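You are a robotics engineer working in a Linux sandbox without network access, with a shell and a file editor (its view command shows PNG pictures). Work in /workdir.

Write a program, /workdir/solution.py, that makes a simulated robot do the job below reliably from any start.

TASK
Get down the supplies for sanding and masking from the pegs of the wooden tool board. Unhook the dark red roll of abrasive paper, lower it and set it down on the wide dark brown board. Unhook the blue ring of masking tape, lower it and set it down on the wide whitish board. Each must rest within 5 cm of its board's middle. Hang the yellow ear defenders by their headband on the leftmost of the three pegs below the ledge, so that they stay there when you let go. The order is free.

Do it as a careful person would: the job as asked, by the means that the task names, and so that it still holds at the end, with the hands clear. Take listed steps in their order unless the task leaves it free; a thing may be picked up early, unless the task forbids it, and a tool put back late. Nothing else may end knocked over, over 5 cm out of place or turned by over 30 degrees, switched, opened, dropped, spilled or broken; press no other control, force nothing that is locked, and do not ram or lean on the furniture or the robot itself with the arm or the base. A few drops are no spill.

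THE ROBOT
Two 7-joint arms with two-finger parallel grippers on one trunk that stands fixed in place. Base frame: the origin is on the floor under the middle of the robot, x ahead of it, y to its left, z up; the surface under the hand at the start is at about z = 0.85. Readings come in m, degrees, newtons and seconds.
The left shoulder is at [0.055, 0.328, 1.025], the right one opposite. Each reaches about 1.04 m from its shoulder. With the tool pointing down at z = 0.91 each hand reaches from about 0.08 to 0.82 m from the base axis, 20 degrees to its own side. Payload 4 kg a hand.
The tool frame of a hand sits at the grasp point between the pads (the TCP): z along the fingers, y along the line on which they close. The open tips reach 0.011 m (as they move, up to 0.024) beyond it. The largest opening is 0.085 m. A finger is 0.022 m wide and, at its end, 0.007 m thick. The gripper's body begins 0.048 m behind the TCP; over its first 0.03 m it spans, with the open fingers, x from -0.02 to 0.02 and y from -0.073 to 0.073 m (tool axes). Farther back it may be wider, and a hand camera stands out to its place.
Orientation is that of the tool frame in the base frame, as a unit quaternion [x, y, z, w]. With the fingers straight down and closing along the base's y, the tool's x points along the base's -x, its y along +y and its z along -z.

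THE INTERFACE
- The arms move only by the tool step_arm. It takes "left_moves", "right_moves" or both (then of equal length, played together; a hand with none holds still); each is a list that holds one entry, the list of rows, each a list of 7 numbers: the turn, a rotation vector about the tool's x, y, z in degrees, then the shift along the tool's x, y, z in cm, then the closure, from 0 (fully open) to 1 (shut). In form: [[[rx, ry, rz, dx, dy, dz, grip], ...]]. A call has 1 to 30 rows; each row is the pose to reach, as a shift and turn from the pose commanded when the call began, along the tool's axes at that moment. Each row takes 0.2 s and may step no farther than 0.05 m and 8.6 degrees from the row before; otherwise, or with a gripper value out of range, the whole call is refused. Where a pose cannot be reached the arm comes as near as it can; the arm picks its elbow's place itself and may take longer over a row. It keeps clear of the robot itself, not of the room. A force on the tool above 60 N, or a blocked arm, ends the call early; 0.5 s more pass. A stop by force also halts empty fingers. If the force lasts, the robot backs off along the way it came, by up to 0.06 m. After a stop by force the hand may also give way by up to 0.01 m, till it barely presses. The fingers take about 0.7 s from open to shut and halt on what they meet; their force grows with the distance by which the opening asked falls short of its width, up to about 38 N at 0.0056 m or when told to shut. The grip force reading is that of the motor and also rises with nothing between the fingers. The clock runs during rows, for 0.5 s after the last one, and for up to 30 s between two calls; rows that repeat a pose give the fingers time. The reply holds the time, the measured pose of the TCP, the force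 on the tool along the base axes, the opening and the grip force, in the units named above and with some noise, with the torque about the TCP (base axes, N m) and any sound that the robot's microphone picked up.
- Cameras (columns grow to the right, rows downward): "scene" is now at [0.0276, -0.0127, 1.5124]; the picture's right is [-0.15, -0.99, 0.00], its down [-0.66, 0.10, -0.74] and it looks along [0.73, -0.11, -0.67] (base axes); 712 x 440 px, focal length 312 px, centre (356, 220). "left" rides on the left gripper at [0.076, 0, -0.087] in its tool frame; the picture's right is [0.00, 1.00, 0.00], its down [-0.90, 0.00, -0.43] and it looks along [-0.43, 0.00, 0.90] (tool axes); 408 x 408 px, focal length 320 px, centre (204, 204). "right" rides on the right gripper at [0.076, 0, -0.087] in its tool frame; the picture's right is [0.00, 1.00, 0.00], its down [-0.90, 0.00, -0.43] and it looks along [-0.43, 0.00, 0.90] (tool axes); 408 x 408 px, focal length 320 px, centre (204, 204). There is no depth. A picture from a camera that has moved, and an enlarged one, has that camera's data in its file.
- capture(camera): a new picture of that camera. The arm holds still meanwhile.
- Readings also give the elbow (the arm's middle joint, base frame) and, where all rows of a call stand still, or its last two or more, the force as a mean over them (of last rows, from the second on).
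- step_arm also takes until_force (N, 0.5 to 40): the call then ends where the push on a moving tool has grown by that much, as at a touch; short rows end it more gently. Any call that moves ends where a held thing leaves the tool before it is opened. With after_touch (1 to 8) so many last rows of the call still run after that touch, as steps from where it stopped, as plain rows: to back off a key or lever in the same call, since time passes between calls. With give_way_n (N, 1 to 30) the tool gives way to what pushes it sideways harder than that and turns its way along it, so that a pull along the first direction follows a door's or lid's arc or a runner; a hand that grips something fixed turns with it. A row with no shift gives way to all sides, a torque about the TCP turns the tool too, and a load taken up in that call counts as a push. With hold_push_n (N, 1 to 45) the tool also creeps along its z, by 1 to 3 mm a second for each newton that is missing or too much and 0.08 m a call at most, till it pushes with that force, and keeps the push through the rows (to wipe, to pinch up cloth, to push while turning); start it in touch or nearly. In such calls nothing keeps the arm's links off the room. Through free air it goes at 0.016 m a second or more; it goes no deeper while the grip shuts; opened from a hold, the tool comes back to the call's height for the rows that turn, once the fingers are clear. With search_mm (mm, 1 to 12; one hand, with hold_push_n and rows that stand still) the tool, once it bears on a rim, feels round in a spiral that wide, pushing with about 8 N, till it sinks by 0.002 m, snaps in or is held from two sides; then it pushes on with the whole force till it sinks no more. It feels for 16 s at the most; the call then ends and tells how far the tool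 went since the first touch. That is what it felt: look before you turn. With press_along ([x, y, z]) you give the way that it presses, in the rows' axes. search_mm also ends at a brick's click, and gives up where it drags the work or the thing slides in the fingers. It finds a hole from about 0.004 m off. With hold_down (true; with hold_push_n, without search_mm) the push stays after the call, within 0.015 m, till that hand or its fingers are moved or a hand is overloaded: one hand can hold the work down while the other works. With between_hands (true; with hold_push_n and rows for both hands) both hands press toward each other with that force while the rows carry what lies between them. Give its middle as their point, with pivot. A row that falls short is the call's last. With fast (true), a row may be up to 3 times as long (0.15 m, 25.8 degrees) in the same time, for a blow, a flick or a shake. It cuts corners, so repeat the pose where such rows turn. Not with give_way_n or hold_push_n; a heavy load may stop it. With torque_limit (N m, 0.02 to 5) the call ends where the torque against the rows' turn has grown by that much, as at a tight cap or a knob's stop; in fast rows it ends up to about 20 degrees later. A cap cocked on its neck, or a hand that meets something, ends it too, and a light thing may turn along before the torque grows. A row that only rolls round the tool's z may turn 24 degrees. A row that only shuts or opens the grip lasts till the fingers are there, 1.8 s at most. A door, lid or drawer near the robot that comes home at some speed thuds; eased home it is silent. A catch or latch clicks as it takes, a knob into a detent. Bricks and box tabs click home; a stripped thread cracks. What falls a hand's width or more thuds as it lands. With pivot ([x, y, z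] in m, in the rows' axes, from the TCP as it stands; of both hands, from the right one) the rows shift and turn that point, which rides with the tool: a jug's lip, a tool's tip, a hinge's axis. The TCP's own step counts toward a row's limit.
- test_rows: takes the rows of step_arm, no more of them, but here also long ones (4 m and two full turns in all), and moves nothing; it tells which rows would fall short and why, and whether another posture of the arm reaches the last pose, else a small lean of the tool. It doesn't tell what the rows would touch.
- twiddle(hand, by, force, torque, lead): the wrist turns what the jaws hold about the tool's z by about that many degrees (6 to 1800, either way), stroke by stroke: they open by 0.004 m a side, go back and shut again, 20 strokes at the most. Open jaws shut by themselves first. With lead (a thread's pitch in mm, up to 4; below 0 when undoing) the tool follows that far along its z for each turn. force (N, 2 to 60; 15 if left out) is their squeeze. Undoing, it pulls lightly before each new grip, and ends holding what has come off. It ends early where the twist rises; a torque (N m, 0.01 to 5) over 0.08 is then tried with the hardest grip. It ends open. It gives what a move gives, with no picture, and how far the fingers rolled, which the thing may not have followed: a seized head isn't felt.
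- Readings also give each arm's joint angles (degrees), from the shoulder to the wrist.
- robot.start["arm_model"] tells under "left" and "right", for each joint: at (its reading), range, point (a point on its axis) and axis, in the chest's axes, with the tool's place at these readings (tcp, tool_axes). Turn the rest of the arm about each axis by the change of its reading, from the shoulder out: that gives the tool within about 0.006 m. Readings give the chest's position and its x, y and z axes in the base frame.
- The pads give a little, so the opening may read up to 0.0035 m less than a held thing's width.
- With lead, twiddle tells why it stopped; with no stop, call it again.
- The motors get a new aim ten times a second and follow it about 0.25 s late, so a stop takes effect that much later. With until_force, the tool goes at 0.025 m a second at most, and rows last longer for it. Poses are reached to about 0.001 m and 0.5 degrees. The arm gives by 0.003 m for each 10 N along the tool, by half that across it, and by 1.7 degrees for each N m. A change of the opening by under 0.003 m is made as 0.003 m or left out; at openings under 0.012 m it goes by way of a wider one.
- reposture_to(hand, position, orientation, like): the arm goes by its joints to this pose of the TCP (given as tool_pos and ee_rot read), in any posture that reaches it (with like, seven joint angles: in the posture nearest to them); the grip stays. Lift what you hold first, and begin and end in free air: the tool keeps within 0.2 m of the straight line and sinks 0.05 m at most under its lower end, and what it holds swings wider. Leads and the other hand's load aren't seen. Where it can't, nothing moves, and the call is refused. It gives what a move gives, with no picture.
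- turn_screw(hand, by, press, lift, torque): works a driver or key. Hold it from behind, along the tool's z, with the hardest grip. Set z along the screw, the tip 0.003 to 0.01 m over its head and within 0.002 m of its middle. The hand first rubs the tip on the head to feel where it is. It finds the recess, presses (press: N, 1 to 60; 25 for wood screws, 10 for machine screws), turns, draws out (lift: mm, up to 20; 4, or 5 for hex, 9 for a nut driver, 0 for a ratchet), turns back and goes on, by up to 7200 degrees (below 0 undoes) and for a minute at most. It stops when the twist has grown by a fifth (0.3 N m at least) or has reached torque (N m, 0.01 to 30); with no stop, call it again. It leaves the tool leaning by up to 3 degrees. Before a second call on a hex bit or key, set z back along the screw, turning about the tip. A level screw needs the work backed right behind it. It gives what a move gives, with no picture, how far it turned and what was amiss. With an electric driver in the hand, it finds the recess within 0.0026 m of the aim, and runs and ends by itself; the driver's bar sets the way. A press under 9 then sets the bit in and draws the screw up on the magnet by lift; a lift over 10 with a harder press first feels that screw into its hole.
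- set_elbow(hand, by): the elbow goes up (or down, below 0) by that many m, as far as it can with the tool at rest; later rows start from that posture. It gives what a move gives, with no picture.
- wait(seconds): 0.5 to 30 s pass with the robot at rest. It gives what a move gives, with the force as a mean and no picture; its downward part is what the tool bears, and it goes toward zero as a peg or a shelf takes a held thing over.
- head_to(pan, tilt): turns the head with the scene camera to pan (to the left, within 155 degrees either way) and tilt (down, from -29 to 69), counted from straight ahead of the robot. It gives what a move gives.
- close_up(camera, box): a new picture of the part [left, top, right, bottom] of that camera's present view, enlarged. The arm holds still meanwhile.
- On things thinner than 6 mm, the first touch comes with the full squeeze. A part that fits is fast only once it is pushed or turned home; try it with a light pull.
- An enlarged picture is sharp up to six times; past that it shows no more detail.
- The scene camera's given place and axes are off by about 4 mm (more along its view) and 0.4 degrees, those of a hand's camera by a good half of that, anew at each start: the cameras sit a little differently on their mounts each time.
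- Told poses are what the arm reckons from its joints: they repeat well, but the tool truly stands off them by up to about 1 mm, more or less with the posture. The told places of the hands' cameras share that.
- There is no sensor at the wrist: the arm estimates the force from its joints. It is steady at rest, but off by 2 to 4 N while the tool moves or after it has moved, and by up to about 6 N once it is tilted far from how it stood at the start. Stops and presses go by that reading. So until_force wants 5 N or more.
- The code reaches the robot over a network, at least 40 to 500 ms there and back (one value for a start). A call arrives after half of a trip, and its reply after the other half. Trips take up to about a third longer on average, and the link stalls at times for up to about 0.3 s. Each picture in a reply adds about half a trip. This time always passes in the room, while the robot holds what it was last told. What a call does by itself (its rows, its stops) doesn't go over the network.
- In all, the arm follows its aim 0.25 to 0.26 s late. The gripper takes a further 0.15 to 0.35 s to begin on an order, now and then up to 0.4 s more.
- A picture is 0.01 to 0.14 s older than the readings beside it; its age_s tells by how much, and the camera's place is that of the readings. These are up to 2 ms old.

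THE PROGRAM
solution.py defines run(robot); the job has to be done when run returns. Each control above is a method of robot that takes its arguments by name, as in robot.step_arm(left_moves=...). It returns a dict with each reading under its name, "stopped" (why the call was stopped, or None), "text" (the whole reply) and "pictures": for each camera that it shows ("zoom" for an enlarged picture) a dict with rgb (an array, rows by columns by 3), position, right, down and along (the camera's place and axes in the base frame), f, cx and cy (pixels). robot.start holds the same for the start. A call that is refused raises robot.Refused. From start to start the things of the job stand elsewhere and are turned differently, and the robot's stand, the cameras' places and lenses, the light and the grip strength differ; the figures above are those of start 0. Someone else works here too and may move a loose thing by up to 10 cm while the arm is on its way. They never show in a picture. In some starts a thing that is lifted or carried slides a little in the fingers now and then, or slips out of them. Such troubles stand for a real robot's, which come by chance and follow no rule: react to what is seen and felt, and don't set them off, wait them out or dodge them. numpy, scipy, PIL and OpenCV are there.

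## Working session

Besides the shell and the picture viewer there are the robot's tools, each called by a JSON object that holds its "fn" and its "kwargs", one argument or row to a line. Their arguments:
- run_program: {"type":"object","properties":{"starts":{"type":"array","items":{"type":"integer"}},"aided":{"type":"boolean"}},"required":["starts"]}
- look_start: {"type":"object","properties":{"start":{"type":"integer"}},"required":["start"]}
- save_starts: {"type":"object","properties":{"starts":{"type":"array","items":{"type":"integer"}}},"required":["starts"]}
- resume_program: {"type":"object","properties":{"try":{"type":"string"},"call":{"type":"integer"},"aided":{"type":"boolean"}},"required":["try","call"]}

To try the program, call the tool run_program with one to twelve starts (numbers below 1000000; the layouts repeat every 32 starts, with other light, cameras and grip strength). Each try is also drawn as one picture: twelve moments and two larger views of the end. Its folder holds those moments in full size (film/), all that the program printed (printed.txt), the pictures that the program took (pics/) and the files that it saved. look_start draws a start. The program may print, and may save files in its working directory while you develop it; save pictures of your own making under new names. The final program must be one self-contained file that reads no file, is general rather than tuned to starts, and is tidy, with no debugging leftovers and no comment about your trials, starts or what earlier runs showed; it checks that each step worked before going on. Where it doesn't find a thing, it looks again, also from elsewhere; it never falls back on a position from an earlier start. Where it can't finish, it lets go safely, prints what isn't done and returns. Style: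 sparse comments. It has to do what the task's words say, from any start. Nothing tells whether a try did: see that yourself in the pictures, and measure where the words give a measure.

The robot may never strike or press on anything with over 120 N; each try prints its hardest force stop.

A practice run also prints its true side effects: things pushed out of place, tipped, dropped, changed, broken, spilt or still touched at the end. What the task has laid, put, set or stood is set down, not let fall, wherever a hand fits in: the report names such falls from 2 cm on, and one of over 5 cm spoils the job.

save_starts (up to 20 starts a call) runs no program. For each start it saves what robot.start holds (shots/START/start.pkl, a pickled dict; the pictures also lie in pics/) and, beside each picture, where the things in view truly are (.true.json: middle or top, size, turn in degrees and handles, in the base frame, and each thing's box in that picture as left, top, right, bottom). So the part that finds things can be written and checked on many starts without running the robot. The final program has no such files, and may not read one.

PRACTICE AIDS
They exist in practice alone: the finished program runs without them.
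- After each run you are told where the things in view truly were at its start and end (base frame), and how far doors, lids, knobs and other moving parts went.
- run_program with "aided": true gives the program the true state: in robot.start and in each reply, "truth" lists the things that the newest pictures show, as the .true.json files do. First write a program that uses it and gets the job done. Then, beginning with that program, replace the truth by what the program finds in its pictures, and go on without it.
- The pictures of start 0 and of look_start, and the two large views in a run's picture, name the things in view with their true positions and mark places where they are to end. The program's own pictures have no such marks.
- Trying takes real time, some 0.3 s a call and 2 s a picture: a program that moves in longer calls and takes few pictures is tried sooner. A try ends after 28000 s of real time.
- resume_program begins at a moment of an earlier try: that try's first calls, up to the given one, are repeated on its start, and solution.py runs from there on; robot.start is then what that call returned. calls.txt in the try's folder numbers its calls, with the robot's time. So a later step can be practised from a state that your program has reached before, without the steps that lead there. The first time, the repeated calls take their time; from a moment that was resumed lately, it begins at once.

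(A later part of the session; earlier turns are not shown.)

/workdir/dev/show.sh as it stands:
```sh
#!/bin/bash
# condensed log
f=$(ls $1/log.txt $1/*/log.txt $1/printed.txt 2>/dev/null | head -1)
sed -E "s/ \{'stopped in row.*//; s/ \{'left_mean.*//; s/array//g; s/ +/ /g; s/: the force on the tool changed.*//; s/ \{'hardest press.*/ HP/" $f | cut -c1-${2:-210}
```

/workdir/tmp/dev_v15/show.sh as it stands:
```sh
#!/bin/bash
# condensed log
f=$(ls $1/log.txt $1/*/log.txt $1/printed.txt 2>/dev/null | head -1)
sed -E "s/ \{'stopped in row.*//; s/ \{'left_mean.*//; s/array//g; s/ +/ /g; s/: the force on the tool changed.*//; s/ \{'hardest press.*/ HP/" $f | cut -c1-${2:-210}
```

{"fn": "run_program", "kwargs": {
  "starts": [45,34,37,38,47,51]
}}

```text
start 45: the program ran to its end; ended at 553 s after 230 calls; force stops 0; side effects: none; picture: runs/018_start45/film.png
truly, at the start (base frame, m): abrasive roll middle [0.92, -0.05, 1.207], turned -78.0 degrees; walnut board middle [0.331, -0.304, 0.861], turned 70.0 degrees; masking tape middle [0.922, 0.2, 1.194], turned -103.0 degrees; ash board middle [0.538, 0.062, 0.86], turned -96.0 degrees; ear defenders middle [0.308, 0.21, 0.891], turned -179.0 degrees; left peg top [0.96, 0.2, 1.229], turned -90.0 degrees; left dowel middle [0.57, 0.4, 0.898], slid to 0.0 (shut 0.0, open 0.014); right dowel middle [0.57, 0.26, 0.898], slid to 0.0 (shut 0.0, open 0.014); dowelled rail middle [0.57, 0.33, 0.87], turned -90.0 degrees; ash offcut middle [0.265, 0.49, 0.862], turned -60.0 degrees; walnut offcut middle [0.33, 0.52, 0.862], turned -90.0 degrees; oak rail middle [0.52, -0.5, 0.865], turned -97.0 degrees; walnut block middle [0.43, 0.58, 0.867], turned -96.0 degrees; glue brush middle [0.62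, -0.48, 0.857], turned -90.0 degrees; wooden mallet middle [0.7, 0.31, 0.88], turned -87.0 degrees; glue pot middle [0.7, -0.44, 0.873], turned -90.0 degrees
truly, at the end (base frame, m): abrasive roll middle [0.332, -0.305, 0.89], turned -120.0 degrees; walnut board middle [0.331, -0.304, 0.861], turned 70.0 degrees; masking tape middle [0.541, 0.062, 0.882], turned -88.0 degrees; ash board middle [0.538, 0.062, 0.86], turned -96.0 degrees; ear defenders middle [0.266, 0.15, 0.913], turned 102.0 degrees; left peg top [0.96, 0.2, 1.229], turned -90.0 degrees; ash offcut middle [0.265, 0.49, 0.862], turned -60.0 degrees; walnut offcut middle [0.33, 0.52, 0.862], turned -90.0 degrees; walnut block middle [0.43, 0.58, 0.867], turned -96.0 degrees; oak rail middle [0.52, -0.5, 0.865], turned -97.0 degrees; left dowel middle [0.57, 0.4, 0.898], slid to 0.0 (shut 0.0, open 0.014); drill guard middle [0.602, 0.702, 1.189], turned to 0.0 degrees (shut 0.0, open 100.0); dowelled rail middle [0.57, 0.33, 0.87], turned -90.0 degrees
truly, parts that move: left dowel slides from 0 (shut) to 14 (open) mm: 0 at the start, 0 to 0 on the way, 0 at the end; right dowel slides from 0 (shut) to 14 (open) mm: 0 at the start, 0 to 0 on the way, 0 at the end; drill guard turns from 0 (shut) to 100 (open) degrees: 0 at the start, 0 to 0 on the way, 0 at the end; drill chuck turns from 0 (shut) to 360 (open) degrees: 0 at the start, 0 to 0 on the way, 0 at the end; middle bench drawer slides from 0 (shut) to 360 (open) mm: 0 at the start, 0 to 0 on the way, 0 at the end; left bench drawer slides from 0 (shut) to 360 (open) mm: 0 at the start, 0 to 0 on the way, 0 at the end; drill stop button slides from 0 (shut) to 4 (open) mm: -0 at the start, -0 to -0 on the way, -0 at the end; drill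 start button slides from 0 (shut) to 4 (open) mm: -0 at the start, -0 to -0 on the way, -0 at the end
ear defenders onto the leftmost peg: it slipped out of the fingers
ear defenders onto the leftmost peg: it is out of reach
ear defenders onto the leftmost peg: it is no longer where it was
ear defenders onto the leftmost peg: it is no longer where it was
ear defenders onto the leftmost peg: it is no longer where it was
ear defenders onto the leftmost peg: it is no longer where it was
ear defenders onto the leftmost peg: it is out of reach
Not done: ear defenders onto the leftmost peg

start 34: the program ran to its end; ended at 353 s after 190 calls; force stops 0; side effects: abrasive roll was dropped, not set down; abrasive roll was let fall 13 cm into its place; picture: runs/018_start34/film.png
truly, at the start (base frame, m): abrasive roll middle [0.92, 0.05, 1.207], turned -78.0 degrees; walnut board middle [0.391, -0.124, 0.861], turned 35.0 degrees; masking tape middle [0.922, 0.3, 1.194], turned -103.0 degrees; ash board middle [0.55, 0.13, 0.86], turned -96.0 degrees; ear defenders middle [0.324, 0.146, 0.891], turned 158.0 degrees; left peg top [0.96, 0.3, 1.229], turned -90.0 degrees; right dowel middle [0.57, 0.36, 0.898], slid to 0.0 (shut 0.0, open 0.014); oak rail middle [0.52, -0.4, 0.865], turned -97.0 degrees; dowelled rail middle [0.57, 0.43, 0.87], turned -90.0 degrees; left dowel middle [0.57, 0.5, 0.898], slid to 0.0 (shut 0.0, open 0.014); glue brush middle [0.62, -0.38, 0.857], turned -90.0 degrees; ash offcut middle [0.265, 0.59, 0.862], turned -60.0 degrees; walnut offcut middle [0.33, 0.62, 0.862], turned -90.0 degrees; wood shaving middle [0.49, -0.6, 0.852], turned -128.0 degrees; wooden mallet middle [0.7, 0.41, 0.88], turned -87.0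 degrees; glue pot middle [0.7, -0.34, 0.873], turned -90.0 degrees
truly, at the end (base frame, m): abrasive roll middle [0.393, -0.127, 0.89], turned -155.0 degrees; walnut board middle [0.391, -0.124, 0.861], turned 35.0 degrees; masking tape middle [0.553, 0.129, 0.882], turned -92.0 degrees; ash board middle [0.55, 0.13, 0.86], turned -96.0 degrees; ear defenders middle [0.937, 0.299, 1.144], turned -91.0 degrees; left peg top [0.96, 0.3, 1.229], turned -90.0 degrees; ash offcut middle [0.265, 0.59, 0.862], turned -60.0 degrees; walnut offcut middle [0.33, 0.62, 0.862], turned -90.0 degrees; oak rail middle [0.52, -0.4, 0.865], turned -97.0 degrees; left dowel middle [0.57, 0.5, 0.898], slid to 0.0 (shut 0.0, open 0.014); right dowel middle [0.57, 0.36, 0.898], slid to 0.0 (shut 0.0, open 0.014); walnut block middle [0.43, 0.68, 0.867], turned -96.0 degrees; wood shaving middle [0.49, -0.6, 0.852], turned -128.0 degrees; dowelled rail middle [0.57, 0.43, 0.87], turned -90.0 degrees
truly, parts that move: right dowel slides from 0 (shut) to 14 (open) mm: 0 at the start, 0 to 0 on the way, 0 at the end; left dowel slides from 0 (shut) to 14 (open) mm: 0 at the start, 0 to 0 on the way, 0 at the end; middle bench drawer slides from 0 (shut) to 360 (open) mm: 0 at the start, 0 to 0 on the way, 0 at the end
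abrasive roll onto the dark brown board: it cannot be set down on the dark brown board
abrasive roll onto the dark brown board: it slipped out of the fingers
abrasive roll onto the dark brown board: it slipped out of the fingers
abrasive roll onto the dark brown board: it does not lie in the middle of the dark brown board
All done.

start 37: the program ran to its end; ended at 291 s after 158 calls; force stops 0; side effects: hand brush tipped; hand brush was pushed out of place; picture: runs/018_start37/film.png
truly, at the start (base frame, m): abrasive roll middle [0.92, -0.35, 1.207], turned -78.0 degrees; walnut board middle [0.502, -0.569, 0.861], turned 8.0 degrees; masking tape middle [0.922, -0.1, 1.194], turned -103.0 degrees; ash board middle [0.55, -0.27, 0.86], turned -96.0 degrees; ear defenders middle [0.324, -0.156, 0.891], turned -30.0 degrees; left peg top [0.96, -0.1, 1.229], turned -90.0 degrees; walnut block middle [0.43, 0.28, 0.867], turned -96.0 degrees; ash block middle [0.45, 0.42, 0.867], turned -82.0 degrees; walnut offcut middle [0.33, 0.22, 0.862], turned -90.0 degrees; ash offcut middle [0.265, 0.19, 0.862], turned -60.0 degrees; left dowel middle [0.57, 0.1, 0.898], slid to 0.0 (shut 0.0, open 0.014); sanding block middle [0.68, -0.25, 0.865], turned -73.0 degrees; felt polishing block middle [0.7, -0.42, 0.871], turned -57.0 degrees; dowelled rail middle [0.57, 0.03, 0.87], turned -90.0 degrees
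truly, at the end (base frame, m): abrasive roll middle [0.503, -0.572, 0.89], turned 152.0 degrees; walnut board middle [0.502, -0.569, 0.861], turned 9.0 degrees; masking tape middle [0.548, -0.271, 0.882], turned 175.0 degrees; ash board middle [0.55, -0.27, 0.86], turned -96.0 degrees; ear defenders middle [0.868, 0.089, 0.893], turned -104.0 degrees; left peg top [0.96, -0.1, 1.229], turned -90.0 degrees; ash block middle [0.45, 0.42, 0.867], turned -82.0 degrees; walnut block middle [0.43, 0.28, 0.867], turned -96.0 degrees; walnut offcut middle [0.33, 0.22, 0.862], turned -90.0 degrees; ash offcut middle [0.265, 0.19, 0.862], turned -60.0 degrees
truly, parts that move: left dowel slides from 0 (shut) to 14 (open) mm: 0 at the start, 0 to 0 on the way, 0 at the end; middle bench drawer slides from 0 (shut) to 360 (open) mm: 0 at the start, 0 to 0 on the way, 0 at the end; left bench drawer slides from 0 (shut) to 360 (open) mm: 0 at the start, 0 to 0 on the way, 0 at the end
masking tape onto the whitish board: it cannot be set down on the whitish board
ear defenders onto the leftmost peg: it slipped out of the fingers
ear defenders onto the leftmost peg: it is out of reach
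ear defenders onto the leftmost peg: it is out of reach
ear defenders onto the leftmost peg: it is out of reach
ear defenders onto the leftmost peg: it is out of reach
ear defenders onto the leftmost peg: it is out of reach
ear defenders onto the leftmost peg: it is out of reach
Not done: ear defenders onto the leftmost peg

start 38: the program ran to its end; ended at 496 s after 218 calls; force stops 0; side effects: none; picture: runs/018_start38/film.png
truly, at the start (base frame, m): abrasive roll middle [0.92, -0.25, 1.207], turned -78.0 degrees; walnut board middle [0.483, -0.413, 0.861], turned -13.0 degrees; masking tape middle [0.922, 0.0, 1.194], turned -103.0 degrees; ash board middle [0.55, -0.17, 0.86], turned -96.0 degrees; ear defenders middle [0.35, -0.239, 0.891], turned 91.0 degrees; left peg top [0.96, 0.0, 1.229], turned -90.0 degrees; walnut offcut middle [0.33, 0.32, 0.862], turned -90.0 degrees; walnut block middle [0.43, 0.38, 0.867], turned -96.0 degrees; ash offcut middle [0.265, 0.29, 0.862], turned -60.0 degrees; ash block middle [0.45, 0.52, 0.867], turned -82.0 degrees; left dowel middle [0.57, 0.2, 0.898], slid to 0.0 (shut 0.0, open 0.014); dowelled rail middle [0.57, 0.13, 0.87], turned -90.0 degrees; right dowel middle [0.57, 0.06, 0.898], slid to 0.0 (shut 0.0, open 0.014); felt polishing block middle [0.7, -0.32, 0.871], turned -57.0 degrees; middle bench drawer middle [0.429, -0.375, 0.695], slid to 0.0 (shut 0.0, open 0.36); sanding block middle [0.68, -0.15, 0.865], turned -73.0 degrees
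truly, at the end (base frame, m): abrasive roll middle [0.484, -0.412, 0.89], turned -24.0 degrees; walnut board middle [0.483, -0.413, 0.861], turned -13.0 degrees; masking tape middle [0.559, -0.17, 0.882], turned -92.0 degrees; ash board middle [0.55, -0.17, 0.86], turned -96.0 degrees; ear defenders middle [0.937, -0.001, 1.144], turned -90.0 degrees; left peg top [0.96, 0.0, 1.229], turned -90.0 degrees; walnut block middle [0.43, 0.38, 0.867], turned -96.0 degrees
truly, parts that move: left dowel slides from 0 (shut) to 14 (open) mm: 0 at the start, 0 to 0 on the way, 0 at the end; right dowel slides from 0 (shut) to 14 (open) mm: 0 at the start, 0 to 0 on the way, 0 at the end; middle bench drawer slides from 0 (shut) to 360 (open) mm: 0 at the start, 0 to 0 on the way, 0 at the end
ear defenders onto the leftmost peg: it slipped out of the fingers
ear defenders onto the leftmost peg: it slipped out of the fingers
ear defenders onto the leftmost peg: it is no longer where it was
ear defenders onto the leftmost peg: it is no longer where it was
ear defenders onto the leftmost peg: it is no longer where it was
All done.

start 47: the program ran to its end; ended at 346 s after 155 calls; force stops 0; side effects: none; picture: runs/018_start47/film.png
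truly, at the start (base frame, m): abrasive roll middle [0.97, -0.1, 1.207], turned -78.0 degrees; walnut board middle [0.419, -0.266, 0.861], turned 99.0 degrees; masking tape middle [0.972, 0.15, 1.194], turned -103.0 degrees; ash board middle [0.533, -0.042, 0.86], turned -178.0 degrees; ear defenders middle [0.372, 0.241, 0.891], turned 144.0 degrees; left peg top [1.01, 0.15, 1.229], turned -90.0 degrees; ash offcut middle [0.315, 0.44, 0.862], turned -60.0 degrees; walnut offcut middle [0.38, 0.47, 0.862], turned -90.0 degrees; left dowel middle [0.62, 0.35, 0.898], slid to 0.0 (shut 0.0, open 0.014); walnut block middle [0.48, 0.53, 0.867], turned -96.0 degrees; right dowel middle [0.62, 0.21, 0.898], slid to 0.0 (shut 0.0, open 0.014); dowelled rail middle [0.62, 0.28, 0.87], turned -90.0 degrees; oak rail middle [0.57, -0.55, 0.865], turned -97.0 degrees; drill guard middle [0.652, 0.652, 1.189], turned to 0.0 degrees (shut 0.0, open 100.0); ash block middle [0.5, 0.67, 0.867], turned -82.0 degrees; left bench drawer middle [0.479, 0.365, 0.695], slid to 0.0 (shut 0.0, open 0.36)
truly, at the end (base frame, m): abrasive roll middle [0.42, -0.265, 0.89], turned -92.0 degrees; walnut board middle [0.419, -0.266, 0.861], turned 99.0 degrees; masking tape middle [0.531, -0.056, 0.882], turned -156.0 degrees; ash board middle [0.533, -0.043, 0.86], turned -178.0 degrees; ear defenders middle [0.99, 0.152, 1.143], turned -95.0 degrees; left peg top [1.01, 0.15, 1.229], turned -90.0 degrees; ash offcut middle [0.315, 0.44, 0.862], turned -60.0 degrees; walnut offcut middle [0.38, 0.47, 0.862], turned -90.0 degrees; walnut block middle [0.48, 0.53, 0.867], turned -96.0 degrees; drill guard middle [0.652, 0.652, 1.189], turned to 0.0 degrees (shut 0.0, open 100.0);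 drill stop button middle [0.634, 0.634, 1.325], slid to -0.0 (shut 0.0, open 0.004); oak rail middle [0.57, -0.55, 0.865], turned -97.0 degrees; ash block middle [0.5, 0.67, 0.867], turned -82.0 degrees
truly, parts that move: left dowel slides from 0 (shut) to 14 (open) mm: 0 at the start, 0 to 0 on the way, -0 at the end; right dowel slides from 0 (shut) to 14 (open) mm: 0 at the start, 0 to 0 on the way, 0 at the end; drill guard turns from 0 (shut) to 100 (open) degrees: 0 at the start, 0 to 0 on the way, 0 at the end; left bench drawer slides from 0 (shut) to 360 (open) mm: 0 at the start, 0 to 0 on the way, 0 at the end; drill stop button slides from 0 (shut) to 4 (open) mm: -0 at the start, -0 to -0 on the way, -0 at the end; drill chuck turns from 0 (shut) to 360 (open) degrees: 0 at the start, 0 to 0 on the way, 0 at the end; drill feed lever turns from 0 (shut) to 100 (open) degrees: -0 at the start, -0 to -0 on the way, -0 at the end; drill quill slides from 0 (shut) to 60 (open) mm: -0 at the start, -0 to -0 on the way, -0 at the end
ear defenders onto the leftmost peg: it slipped out of the fingers
ear defenders onto the leftmost peg: it slipped out of the fingers
All done.

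start 51: the program ran to its end; ended at 350 s after 163 calls; force stops 0; side effects: none; picture: runs/018_start51/film.png
truly, at the start (base frame, m): abrasive roll middle [0.92, -0.05, 1.207], turned -78.0 degrees; walnut board middle [0.386, -0.255, 0.861], turned 23.0 degrees; masking tape middle [0.922, 0.2, 1.194], turned -103.0 degrees; ash board middle [0.55, 0.03, 0.86], turned -96.0 degrees; ear defenders middle [0.323, 0.303, 0.891], turned -36.0 degrees; left peg top [0.96, 0.2, 1.229], turned -90.0 degrees; left dowel middle [0.57, 0.4, 0.898], slid to 0.0 (shut 0.0, open 0.014); right dowel middle [0.57, 0.26, 0.898], slid to 0.0 (shut 0.0, open 0.014); dowelled rail middle [0.57, 0.33, 0.87], turned -90.0 degrees; ash offcut middle [0.265, 0.49, 0.862], turned -60.0 degrees; walnut offcut middle [0.33, 0.52, 0.862], turned -90.0 degrees; oak rail middle [0.52, -0.5, 0.865], turned -97.0 degrees; walnut block middle [0.43, 0.58, 0.867], turned -96.0 degrees; glue brush middle [0.62, -0.48, 0.857], turned -90.0 degrees; wooden mallet middle [0.7, 0.31, 0.88], turned -87.0 degrees; glue pot middle [0.7, -0.44, 0.873], turned -90.0 degrees
truly, at the end (base frame, m): abrasive roll middle [0.389, -0.254, 0.89], turned -160.0 degrees; walnut board middle [0.386, -0.255, 0.861], turned 23.0 degrees; masking tape middle [0.549, 0.03, 0.882], turned -89.0 degrees; ash board middle [0.55, 0.03, 0.86], turned -96.0 degrees; ear defenders middle [0.937, 0.2, 1.144], turned -87.0 degrees; left peg top [0.96, 0.2, 1.229], turned -90.0 degrees; ash offcut middle [0.265, 0.49, 0.862], turned -60.0 degrees; walnut offcut middle [0.33, 0.52, 0.862], turned -90.0 degrees; walnut block middle [0.43, 0.58, 0.867], turned -96.0 degrees; oak rail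 middle [0.52, -0.5, 0.865], turned -97.0 degrees; drill guard middle [0.602, 0.702, 1.189], turned to 0.0 degrees (shut 0.0, open 100.0)
truly, parts that move: left dowel slides from 0 (shut) to 14 (open) mm: 0 at the start, 0 to 0 on the way, -0 at the end; right dowel slides from 0 (shut) to 14 (open) mm: 0 at the start, 0 to 0 on the way, -0 at the end; drill guard turns from 0 (shut) to 100 (open) degrees: 0 at the start, 0 to 0 on the way, 0 at the end; drill chuck turns from 0 (shut) to 360 (open) degrees: 0 at the start, 0 to 0 on the way, 0 at the end; drill quill slides from 0 (shut) to 60 (open) mm: -0 at the start, -0 to -0 on the way, -0 at the end; drill feed lever turns from 0 (shut) to 100 (open) degrees: -0 at the start, -0 to -0 on the way, -0 at the end; middle bench drawer slides from 0 (shut) to 360 (open) mm: 0 at the start, 0 to 0 on the way, 0 at the end; left bench drawer slides from 0 (shut) to 360 (open) mm: 0 at the start, 0 to 0 on the way, 0 at the end
ear defenders onto the leftmost peg: it slipped out of the fingers
ear defenders onto the leftmost peg: it slipped out of the fingers
All done.
```

```bash
cd /workdir; dev/show.sh runs/018_start34 200 | sed -n '/ring abrasive/,/TROUBLE/p' | grep -v '^sweep' | tail -62 | cut -c1-190
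```

```text
play right 23 [ 0.4114 -0.1033 1.0332] at [ 0.4114 -0.1024 1.0335] F [-0.2, 0.9, -2.0] w 0.026 t 258.4 
follow abrasive roll [ 0.3827 -0.1241 1.0199] [-0.026 0.0132 -0.9996] 0.98 from [ 0.3822 -0.1233 1.0201] [ 0.0058 0.0016 -1. ]
board dark brown board (0.8741097172722665, ([ 0.396, -0.126, 0.872]), ([0.809 , 0.5878, 0. ]))
play right 4 [ 0.4245 -0.1043 0.9741] at [ 0.4246 -0.105 0.9734] F [0.8, 0.9, -1.0] w 0.026 t 260.0 
follow abrasive roll [ 0.3963 -0.1264 0.9601] [ 0.0094 -0.0107 -0.9999] 0.97 from [ 0.3961 -0.1267 0.9595] [-0.0002 -0.0065 -1. ]
board dark brown board (0.5815081922337504, ([ 0.394, -0.128, 0.872]), ([0.809 , 0.5878, 0. ]))
play right 3 [ 0.4224 -0.1066 0.9282] at [ 0.4222 -0.106 0.9288] F [-1.2, 1.5, -1.8] w 0.026 t 261.5 
play right 10 [ 0.4224 -0.1066 0.8902] at [ 0.4222 -0.107 0.9026] F [-1.1, 0.2, -2.5] w 0.026 t 263.8 stopped in row 9 (right hand)
grip right 0.044 0.0444 0.0 [-1.1, 0.2, -0.9] None
play right 8 [ 0.4214 -0.1068 0.9626] at [ 0.4211 -0.1069 0.9629] F [1.3, 1.1, -1.5] w 0.0444 t 267.8 
play right 5 [ 0.394 -0.128 1.042] at [ 0.3943 -0.1286 1.0419] F [0.8, 1.3, -1.1] w 0.0444 t 269.3 
grip right 0.085 0.0853 0.1 [0.7, 1.0, -1.4] None
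board dark brown board (0.5219834125019465, ([ 0.5 , -0.106, 0.872]), ([-0.4067, 0.9135, 0. ]))
ring abrasive roll 0.89 [ 0.3953 -0.1288 0.8902] [0.0012 0.0063 1. ]
TROUBLE at t 271.1 abrasive roll onto the dark brown board it does not lie in the middle of the dark brown board
ring abrasive roll 0.92 [ 0.3849 -0.1273 0.8967] [-0.0093 0.0076 0.9999]
refit 1 [131.3 132. 131.9] [0.84, 0.84, 0.84] [([0.3057, 0.1112, 0.876 ]), ([0.3059, 0.1112, 0.8765]), ([0.3029, 0.1103, 0.8852])]
defenders [0.3057 0.1112 0.876 ] [-0.3493 -0.9191 -0.1822] [-0.0647 -0.1703 0.9833] 0.84 [38.1205 55.0664] 131.30732648091313
plan 1.92 left [-0.8684 -0.4757 -0.1396] [ 0.0647 0.1703 -0.9833]
grip left 0.085 0.0853 0.0 [-0.9, 1.1, 0.6] None
go left [0.8006 0.3559 1.2094] q [ -3. 26. 0. 102. 6. -38. -4.] got [ -5. 26. -1. 102. 6. -38. -4.] t 290.8 None
play left 6 [0.8006 0.2459 1.2094] at [0.8013 0.2461 1.2105] F [-2.9, -0.8, -0.2] w 0.0853 t 292.6 
tip [0.9246 0.2989 1.2294] 0.19052672 was [0.9206 0.3009 1.2294]
play left 3 [0.7513 0.2461 1.2105] at [0.7511 0.2455 1.2092] F [-3.0, -0.8, -1.5] w 0.0853 t 293.9 
go left [0.2499 0.0585 1.0305] q [ 62. 10. 0. 100. 8. 78. -4.] got [ 59. 10. -3. 100. 9. 78. -4.] t 300.7 None
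refit 1 [123.1 124.9 124.1] [0.97, 0.97, 0.97] [([0.3116, 0.1113, 0.876 ]), ([0.3116, 0.1105, 0.8787]), ([0.3115, 0.1096, 0.8809])]
track [0.3116 0.1113 0.876 ] [-0.3527 -0.9178 -0.1822] [-0.0654 -0.1701 0.9833] [0.97]
grip left 0.03 0.0304 0.1 [-1.5, 0.4, -0.8] None
play left 4 [0.2602 0.0707 0.9617] at [0.2603 0.0717 0.961 ] F [-1.4, 0.4, 0.2] w 0.0304 t 304.4 
refit 2 [ 99.5 100.8 100.8] [0.97, 0.97, 0.96] [([0.3116, 0.1113, 0.876 ]), ([0.3115, 0.1105, 0.8785]), ([0.3114, 0.1099, 0.8793])]
track [0.3116 0.1113 0.876 ] [-0.3527 -0.9178 -0.1822] [-0.0654 -0.1701 0.9833] [0.97, 0.97]
play left 2 [0.2628 0.0775 0.9223] at [0.2623 0.0769 0.9222] F [-0.9, 1.1, -0.9] w 0.0304 t 306.2 
refit 3 [81.7 82.9 82.8] [0.96, 0.95, 0.94] [([0.3115, 0.1114, 0.876 ]), ([0.3113, 0.11 , 0.8788]), ([0.3113, 0.1096, 0.8793])]
track [0.3115 0.1114 0.876 ] [-0.3528 -0.9178 -0.1822] [-0.0654 -0.1701 0.9833] [0.96, 0.96, 0.96]
play left 2 [0.263 0.0782 0.9184] at [0.2639 0.0779 0.919 ] F [0.0, 1.1, 0.0] w 0.0304 t 308.5 
play left 10 [0.2653 0.0843 0.883 ] at [0.2649 0.084 0.8829] F [-1.9, 0.0, 0.1] w 0.03 t 311.1 
grip left 0 0.0108 36.8 [-1.3, 0.0, 0.8] None
play left 12 [0.345 0.084 1.0131] at [0.3454 0.0847 1.013 ] F [-1.4, 1.4, -3.9] w 0.0112 t 315.8 
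held [-0.0006 -0.0525 0.009 ] 0.0097 [ 4.3596 -2.1084 -0.0311] 1.0
aim (-9.783658435042806, 0, 0, 0.026, 0.0288, 0.3)
play left 30 [0.7555 0.207 1.2285] at [0.7545 0.2059 1.2294] F [-2.9, 0.5, -3.7] w 0.0112 t 322.6 
play left 7 [0.7682 0.2658 1.268 ] at [0.7684 0.2663 1.2672] F [-3.0, -1.4, -2.9] w 0.0112 t 324.6 
held [-0.0002 -0.0526 0.0137] 0.0079 [-2.732 1.992 -1.3647] 0.99
aim (-9.608028602918791, 2, 0, 0.026, 0.0292, 0.3)
play left 5 [0.8605 0.2645 1.254 ] at [0.8606 0.2637 1.2547] F [-3.1, 0.4, -3.5] w 0.0112 t 326.4 
held [-0.0004 -0.0526 0.0154] 0.0027 [-0.3298 0.969 -0.4754] 0.99
aim (-9.587070915638822, 0, 0, 0.026, 0.0261, 0.5)
play left 2 [0.8735 0.2645 1.2527] at [0.8729 0.265 1.2525] F [-1.7, 0.5, -3.0] w 0.0112 t 327.5 
play left 16 [0.9359 0.2645 1.244 ] at [0.9363 0.2649 1.2444] F [-2.5, 0.0, -1.7] w 0.0112 t 331.4 
play left 2 [0.9333 0.2649 1.2448] at [0.9331 0.265 1.2444] F [-3.4, -0.3, -3.5] w 0.0112 t 332.3 
play left 9 [0.9333 0.2649 1.2088] at [0.9336 0.2645 1.2232] F [-2.6, 0.3, 0.4] w 0.0112 t 334.6 stopped in row 8 (left hand)
grip left 0.029199999999999997 0.0293 0.1 [-3.3, -0.6, -0.4] None
play left 8 [0.8742 0.2645 1.2316] at [0.8737 0.2653 1.2315] F [-3.2, 0.2, -1.1] w 0.0293 t 338.3 
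go left [0.7646 0.2989 1.1694] q [ 4. 26. -0. 112. -6. -48. 4.] got [ 4. 26. 0. 112. -6. -48. 4.] t 340.7 None
grip left 0.085 0.0853 0.0 [-1.9, 0.3, -1.4] None
on_peg [-0.0009 -0.0034 0.004 ] 0.96 4.242348331256565
go left [0.27 0.4455 1.18 ] q [-29. -10. -0. 91. 0. 99. 29.] got [-26. -10. 2. 91. 0. 99. 28.] t 351.2 None
board whitish board (0.94371074, ([0.542, 0.128, 0.87 ]), ([0.1045, 0.9945, 0. ]))
ring masking tape 0.97 [0.5492 0.1288 0.882 ] [-0.0102 -0.0057 0.9999]
board dark brown board (0.9555408, ([ 0.378, -0.124, 0.872]), ([0.809 , 0.5878, 0. ]))
ring abrasive roll 0.92 [ 0.3849 -0.1273 0.8967] [-0.0097 0.0085 0.9999]
on_peg [-0.0053 -0.002 0.001 ] 0.98 3.1002881094245325
```

```bash
cd /workdir; dev/show.sh runs/018_start37 200 | sed -n '1,/TROUBLE/p' | grep -v '^sweep' | tail -52 | cut -c1-190
```

```text
go left [0.27 0.4455 1.18 ] q [-11. -10. 13. 91. 2. 99. 25.] got [-11. -10. 14. 91. 2. 99. 25.] t 7.2 None
go right [ 0.27 -0.4455 1.18 ] q [-29. -10. 0. 91. -0. 99. 29.] got [-28. -10. 1. 90. 0. 99. 29.] t 14.2 None
ring masking tape 0.97 [ 0.9224 -0.1017 1.1999] [ 0.9663 -0.2206 -0.1325]
ring abrasive roll 0.92 [ 0.9247 -0.3525 1.2117] [ 0.9795 0.1923 -0.06 ]
bare [ 0.9247 -0.6034 1.2317] (([ 0.9317, -0.6074, 1.2297]), 0.27882174)
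peg [ 0.9224 -0.1017 1.2329]
board whitish board (1.3194233, ([ 0.554, -0.272, 0.87 ]), ([0.1045, 0.9945, 0. ]))
ring masking tape 0.97 [ 0.9229 -0.1017 1.1997] [ 0.9658 -0.221 -0.1353]
plan 1.46 right [-0.2189 -0.9753 0.0307] [ 0.9658 -0.221 -0.1353]
go right [ 0.753 -0.1102 1.2235] q [ 30. 29. -9. 86. -77. -53. 68.] got [ 32. 29. -7. 86. -77. -52. 67.] t 26.0 None
follow masking tape [ 0.9209 -0.1009 1.1932] [ 0.9622 -0.2268 -0.1511] 0.93 from [ 0.9229 -0.1017 1.1997] [ 0.9658 -0.221 -0.1353]
grip right 0.03962693304105358 0.04 0.1 [-1.7, -0.7, 1.3] None
play right 4 [ 0.8186 -0.1243 1.209 ] at [ 0.8195 -0.1245 1.2089] F [-4.2, -0.5, 1.4] w 0.04 t 29.8 
follow masking tape [ 0.9205 -0.1005 1.1933] [ 0.9617 -0.2324 -0.1452] 0.95 from [ 0.9209 -0.1009 1.1932] [ 0.9622 -0.2268 -0.1511]
play right 2 [ 0.8565 -0.1325 1.2029] at [ 0.8563 -0.1316 1.2024] F [-1.1, -0.3, -0.2] w 0.04 t 31.3 
follow masking tape [ 0.92 -0.1006 1.1936] [ 0.9658 -0.2184 -0.1399] 0.97 from [ 0.9205 -0.1005 1.1933] [ 0.9617 -0.2324 -0.1452]
play right 2 [ 0.8603 -0.1344 1.2022] at [ 0.8592 -0.1348 1.2022] F [-1.5, -0.4, 0.7] w 0.04 t 33.0 
play right 10 [ 0.895 -0.1423 1.1972] at [ 0.8958 -0.1423 1.1969] F [-2.5, 0.7, 1.3] w 0.04 t 35.7 
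grip right 0 0.0187 32.1 [-2.3, 0.3, 1.5] None
play right 3 [ 0.8956 -0.1424 1.2065] at [ 0.8954 -0.1422 1.2066] F [-1.1, 0.2, -1.5] w 0.0187 t 38.9 
play right 19 [ 0.8206 -0.1424 1.2135] at [ 0.8212 -0.1428 1.2136] F [-0.5, -1.7, 0.4] w 0.0187 t 43.4 
play right 4 [ 0.7556 -0.1424 1.2075] at [ 0.7554 -0.1419 1.2077] F [-3.0, -1.6, -0.2] w 0.0187 t 44.9 
play right 30 [ 0.5496 -0.318 1.0275] at [ 0.5493 -0.318 1.0265] F [0.9, -0.8, -1.8] w 0.0187 t 51.7 
play right 1 [ 0.5496 -0.318 1.0275] at [ 0.5502 -0.3183 1.0275] F [0.2, -0.9, -1.8] w 0.0187 t 52.7 
follow masking tape [ 0.5533 -0.2719 1.0104] [-0.0154 -0.0047 -0.9999] 0.97 from [ 0.5546 -0.2723 1.0126] [ 0.0008 0.0011 -1. ]
board whitish board (0.601752333019406, ([ 0.54, -0.35, 0.87]), ([0.1045, 0.9945, 0. ]))
play right 4 [ 0.5366 -0.3965 1.0293] at [ 0.5366 -0.3954 1.0297] F [1.4, -1.1, -1.9] w 0.0187 t 54.9 
follow masking tape [ 0.5393 -0.3498 1.0135] [ 0.0001 0.009 -1. ] 0.97 from [ 0.5403 -0.3489 1.013 ] [-0.001 0.0026 -1. ]
board whitish board (0.4213363059802449, ([ 0.55 , -0.272, 0.87 ]), ([0.1564, 0.9877, 0. ]))
play right 4 [ 0.5453 -0.3173 1.0291] at [ 0.5441 -0.3179 1.0282] F [1.0, -0.2, -0.1] w 0.0187 t 57.1 
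follow masking tape [ 0.5494 -0.2717 1.0118] [-0.0034 -0.0074 -1. ] 0.97 from [ 0.5483 -0.2726 1.0115] [-0.0027 -0.0026 -1. ]
board whitish board (0.8126971672357917, ([ 0.548, -0.27 , 0.87 ]), ([0.1045, 0.9945, 0. ]))
play right 3 [ 0.5422 -0.3162 0.9685] at [ 0.5427 -0.3164 0.9688] F [2.0, -2.1, -0.8] w 0.0187 t 59.1 
follow masking tape [ 0.5486 -0.2703 0.9519] [ 0.002 -0.0063 -1. ] 0.97 from [ 0.5489 -0.2702 0.9529] [ 0.0013 0.0024 -1. ]
board whitish board (0.6206821916188072, ([ 0.542, -0.32 , 0.87 ]), ([0.1045, 0.9945, 0. ]))
play right 5 [ 0.5419 -0.3167 1.0088] at [ 0.5421 -0.3165 1.0093] F [0.2, -0.7, -1.5] w 0.0187 t 61.4 
play right 2 [ 0.5421 -0.3165 1.0205] at [ 0.5414 -0.3164 1.0207] F [0.2, -0.6, -2.7] w 0.0187 t 62.6 
play right 3 [ 0.5389 -0.3665 1.0292] at [ 0.5391 -0.366 1.0287] F [0.8, -1.5, -1.9] w 0.0187 t 63.9 
follow masking tape [ 0.5424 -0.3208 1.0127] [ 0.0063 0.0164 -0.9998] 0.97 from [ 0.5424 -0.3196 1.0118] [ 0.0067 -0.0049 -1. ]
board whitish board (0.4707248923863241, ([ 0.548, -0.27 , 0.87 ]), ([0.1045, 0.9945, 0. ]))
play right 3 [ 0.5449 -0.3149 1.0293] at [ 0.5451 -0.3152 1.0292] F [1.7, -0.6, -0.9] w 0.0187 t 65.9 
follow masking tape [ 0.5482 -0.269 1.0122] [-0.0032 -0.0101 -0.9999] 0.97 from [ 0.5479 -0.2702 1.0125] [-0.0025 0.0028 -1. ]
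board whitish board (0.6989295808598488, ([ 0.55 , -0.268, 0.87 ]), ([0.1045, 0.9945, 0. ]))
play right 4 [ 0.5466 -0.3143 0.969 ] at [ 0.5464 -0.3147 0.9685] F [0.6, -0.7, 0.2] w 0.0187 t 68.0 
follow masking tape [ 0.5498 -0.2683 0.9517] [-0.0029 -0.0088 -1. ] 0.97 from [ 0.5501 -0.2685 0.9518] [-0.0009 -0.0041 -1. ]
board whitish board (0.6265892245386128, ([ 0.54 , -0.318, 0.87 ]), ([0.1564, 0.9877, 0. ]))
play right 5 [ 0.5458 -0.3148 1.0085] at [ 0.546 -0.3146 1.0096] F [-1.2, -0.5, -1.1] w 0.0187 t 70.5 
play right 2 [ 0.546 -0.3146 1.0211] at [ 0.5458 -0.3145 1.0213] F [-0.2, 0.7, -1.0] w 0.0187 t 71.7 
play right 3 [ 0.5345 -0.3643 1.0289] at [ 0.535 -0.3647 1.0282] F [2.8, -0.6, -0.5] w 0.0187 t 73.0 
follow masking tape [ 0.5405 -0.3188 1.0114] [ 0.0027 0.0092 -1. ] 0.97 from [ 0.5403 -0.3183 1.0119] [-0.0004 0.0035 -1. ]
board whitish board (0.5644937847881628, ([ 0.55 , -0.272, 0.87 ]), ([0.1045, 0.9945, 0. ]))
TROUBLE at t 73.0 masking tape onto the whitish board it cannot be set down on the whitish board
```

```bash
cd /workdir; ls; ls dev; wc -l dev/*.py; cat dev/build.sh; cat dev/00_head* dev/10_view*
```

```text
__pycache__
dev
pics
runs
shots
solution.py
start0
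tmp
00_head.py
10_view.py
20_ring.py
30_ear.py
40_board.py
50_arm.py
60_body.py
70_job.py
aided.py
base.py
build.sh
dbg.py
exp1.py
exp2.py
exp3.py
exp4.py
kin.py
mont.py
show.sh
t_b1.py
t_b2.py
t_b3.py
t_cal.py
t_carve.py
t_d1.py
t_d2.py
t_feat.py
t_feat2.py
t_find.py
t_plan.py
t_ring.py
util.py
util2.py
util3.py
   80 dev/00_head.py
  109 dev/10_view.py
  152 dev/20_ring.py
  184 dev/30_ear.py
   68 dev/40_board.py
   78 dev/50_arm.py
  230 dev/60_body.py
  442 dev/70_job.py
  102 dev/aided.py
   34 dev/base.py
    6 dev/dbg.py
   38 dev/exp1.py
   12 dev/exp2.py
   15 dev/exp3.py
   29 dev/exp4.py
   62 dev/kin.py
   15 dev/mont.py
   12 dev/t_b1.py
   27 dev/t_b2.py
   12 dev/t_b3.py
   30 dev/t_cal.py
   25 dev/t_carve.py
   18 dev/t_d1.py
   39 dev/t_d2.py
   25 dev/t_feat.py
   24 dev/t_feat2.py
   35 dev/t_find.py
   50 dev/t_plan.py
   13 dev/t_ring.py
   14 dev/util.py
   16 dev/util2.py
   26 dev/util3.py
 2022 total
#!/bin/bash
cd /workdir/dev
if [ "$1" = final ]; then cat 00_head.py 10_view.py 20_ring.py 30_ear.py 40_board.py 50_arm.py 60_body.py 70_job.py | grep -v '#D$' > ../solution.py
else cat 00_head.py dbg.py 10_view.py 20_ring.py 30_ear.py 40_board.py 50_arm.py 60_body.py 70_job.py $1 > ../solution.py; fi
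cd ..; python3 -m py_compile solution.py && wc -l solution.py
"""Take the tape and the abrasive roll off their pegs, lay them on their boards, hang up the ear defenders."""
from collections import Counter, namedtuple
from functools import cached_property, partial
from itertools import product

import cv2
import numpy as np
from scipy.optimize import least_squares, minimize
from scipy.spatial.transform import Rotation as Rot

X, Y, Z = np.eye(3)
BENCH = 0.85
HANDS = ('left', 'right')

Ring = namedtuple('Ring', 'name colour outer inner face width board')
Board = namedtuple('Board', 'name pale height')
Plan = namedtuple('Plan', 'hand pose grasp gap')
Cargo = namedtuple('Cargo', 'balls resting refit')
TAPE = Ring('masking tape', 'blue', 0.056, 0.038, 0.041, 0.025, Board('whitish board', True, 0.020))
ROLL = Ring('abrasive roll', 'red', 0.0495, 0.025, 0.025, 0.036, Board('dark brown board', False, 0.022))
BOARD_SIZE = np.array([0.24, 0.11])
PEG_RADIUS = 0.005
PEG_LENGTH = 0.077
LEDGE_EDGE = np.array([-0.03, 0, 0.11])  # its lower front edge, from a peg's tip


class Trouble(Exception):
    """A step did not work out."""


def unit(v):
    v = np.asarray(v, float)
    return v / np.linalg.norm(v)


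def frame(z, y):
    """Rotation matrix with the given z axis and a y axis as near to y as can be."""
    z = unit(z)
    y = unit(y - z * (z @ y))
    return np.column_stack([np.cross(y, z), y, z])


def turn(axis, degrees):
    return Rot.from_rotvec(unit(axis) * np.radians(degrees)).as_matrix()


def angle(a, b):
    return np.degrees(np.arccos(np.clip(unit(a) @ unit(b), -1, 1)))


def placed(pose, local):
    """A pose (origin, axes) that is given in the frame of another."""
    return pose[0] + pose[1] @ local[0], pose[1] @ local[1]


def inverse(pose):
    return -pose[0] @ pose[1], pose[1].T


def apart(a, b):
    """Difference of two poses in metres, with a turn counted at 5 cm from the origin."""
    return np.linalg.norm(a[0] - b[0]) + 0.05 * Rot.from_matrix(a[1].T @ b[1]).magnitude()


def circle(centre, axis, radius, n=48):
    R = frame(axis, np.eye(3)[np.argmin(np.abs(axis))])
    t = np.linspace(0, 2 * np.pi, n, endpoint=False)
    return centre + radius * (np.outer(np.cos(t), R[:, 0]) + np.outer(np.sin(t), R[:, 1]))


def climb(score, steps, rounds=1):
    """The offset from zero, searched in units of the given steps, with the highest score."""
    steps, x = np.asarray(steps, float), np.zeros(len(steps))
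    for size in 0.5 ** np.arange(rounds):
        simplex = x + size * np.vstack([np.zeros(len(x)), np.eye(len(x))])
        x = minimize(lambda v: -score(v * steps), x, method='Nelder-Mead',
                     options={'initial_simplex': simplex, 'xatol': 0.03, 'fatol': 1e9, 'maxfev': 70 * len(x)}).x
    return x * steps


# ---------------------------------------------------------------- pictures

class View:
    """One picture with its camera, and the colour measures drawn from it."""

    def __init__(self, picture):
        self.origin = np.array(picture['position'], float)
        self.axes = np.array([picture[k] for k in ('right', 'down', 'along')], float)
        self.f = picture['f']
        self.centre = np.array([picture['cx'], picture['cy']]) - 0.5
        self.rgb = np.asarray(picture['rgb'])
        self.shape = self.rgb.shape[:2]
        r, g, b = np.log(cv2.GaussianBlur(self.rgb.astype(np.float32), (0, 0), 0.8) + 4).transpose(2, 0, 1)
        self.light, self.warmth, self.purple = g, r - b, r + b - 2 * g
        self.hidden = np.zeros(self.shape, np.uint8)

    def off_wood(self, image):
        """A colour measure, counted from its usual value on the wood in this picture."""
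        wood = (self.hidden == 0) & (self.warmth > 0.15) & (np.abs(self.purple) < 0.2) & (self.light > 4)
        return image - np.median(image[wood] if wood.sum() > 500 else image)

    @cached_property
    def tint(self):
        """Near 0 on wood, lit or shaded; well below 0 on black and on steel."""
        return self.off_wood(self.warmth + 0.28 * self.light)

    @cached_property
    def yellow(self):
        level = np.minimum((-0.22 - self.purple) / 0.08, (self.warmth + 0.28 * self.light - 1.85) / 0.1)
        level = np.minimum(level, (self.light - 3.9) / 0.2)
        return (np.clip(level, -1, 1) * (1 - self.hidden)).astype(np.float32)

    @cached_property
    def black(self):
        level = np.minimum((-0.19 - self.tint) / 0.1, (5.1 - self.light) / 0.2)
        return (np.clip(level, -1, 1) * (1 - self.hidden)).astype(np.float32)

    @cached_property
    def clutter(self):
        odd = (np.abs(self.tint) > 0.1) | (np.abs(self.off_wood(self.purple)) > 0.07)
        return (odd | (self.off_wood(self.light) < -0.6)).astype(np.float32)

    def depth(self, points):
        return (points - self.origin) @ self.axes[2]

    def project(self, points):
        c = (points - self.origin) @ self.axes.T
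        return c[..., :2] / np.maximum(c[..., 2:], 0.005) * self.f + self.centre

    def ray(self, pixel):
        return unit(np.append((np.asarray(pixel) - self.centre) / self.f, 1) @ self.axes)

    def at_height(self, pixel, z):
        ray = self.ray(pixel)
        return self.origin + ray * (z - self.origin[2]) / min(ray[2], -1e-3)

    def outline(self, points):
        return cv2.convexHull(np.clip(self.project(points), -2e4, 2e4).astype(np.float32))[:, 0]

    def paint(self, mask, points, value=1):
        cv2.fillConvexPoly(mask, np.round(self.outline(points) * 8).astype(np.int32), value, shift=3)
        return mask

    def sample(self, image, points):
        """Values of an image at these places, and whether each place is in plain sight."""
        uv = self.project(points).astype(np.float32)
        flat = uv.reshape(-1, 1, 2) if uv.ndim == 2 else uv
        values = cv2.remap(image, flat, None, cv2.INTER_LINEAR, borderMode=cv2.BORDER_REPLICATE)
        hidden = cv2.remap(self.hidden, flat, None, cv2.INTER_NEAREST, borderValue=1)
        seen = (hidden.reshape(uv.shape[:-1]) == 0) & (self.depth(points) > 0.02)
        return values.reshape(uv.shape[:-1] + image.shape[2:]), seen

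    def mask(self, colour):
        if colour == 'blue':
            m = (self.warmth < -0.35) & (self.light > 2.6)
        elif colour == 'red':
            m = (self.purple > 0.19) & (self.warmth > 0.5) & (self.warmth < 1.5) & (self.light > 2.6)
        else:
            m = self.yellow > 0
        m = cv2.medianBlur(m.astype(np.uint8), 3)
        return cv2.morphologyEx(m, cv2.MORPH_CLOSE, np.ones((3, 3))) & (1 - self.hidden)


def inside_by(polygon, pixels):
    """How far each pixel lies inside a convex polygon (below 0: outside)."""
    edge = np.roll(polygon, -1, 0) - polygon
    normal = edge[:, ::-1] * [-1, 1] / (np.linalg.norm(edge, axis=1, keepdims=True) + 1e-9)
    normal *= np.sign(((polygon.mean(0) - polygon) * normal).sum(1, keepdims=True))
    return (pixels @ normal.T - (polygon * normal).sum(1)).min(1)


def finger_blocks(opening):
    """Convex blocks, in the tool frame, that cover the fingers and their links."""
    tip, g = finger_tip(opening), opening / 2

    def slab(x, y0, y1, *zs):
        return np.array(list(product((-x, x), (y0, y1), zs)))

    blocks = [slab(0.0125, g - 0.002, g + 0.009, tip + 0.001, tip - 0.04),
              np.vstack([slab(0.01, g, g + 0.014, tip - 0.006), slab(0.016, g - 0.002, g + 0.022, tip - 0.046)]),
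              np.vstack([slab(0.021, g - 0.004, g + 0.016, tip - 0.04), slab(0.021, 0.003, 0.03, -0.07)]),
              np.vstack([slab(0.016, g, g + 0.04, tip - 0.04), slab(0.016, 0.01, 0.073, -0.07)])]
    return blocks + [b * [1, -1, 1] for b in blocks]


def finger_tip(opening):
    return 0.024 - 0.013 * (max(opening, 0) / 0.085) ** 2.5
```

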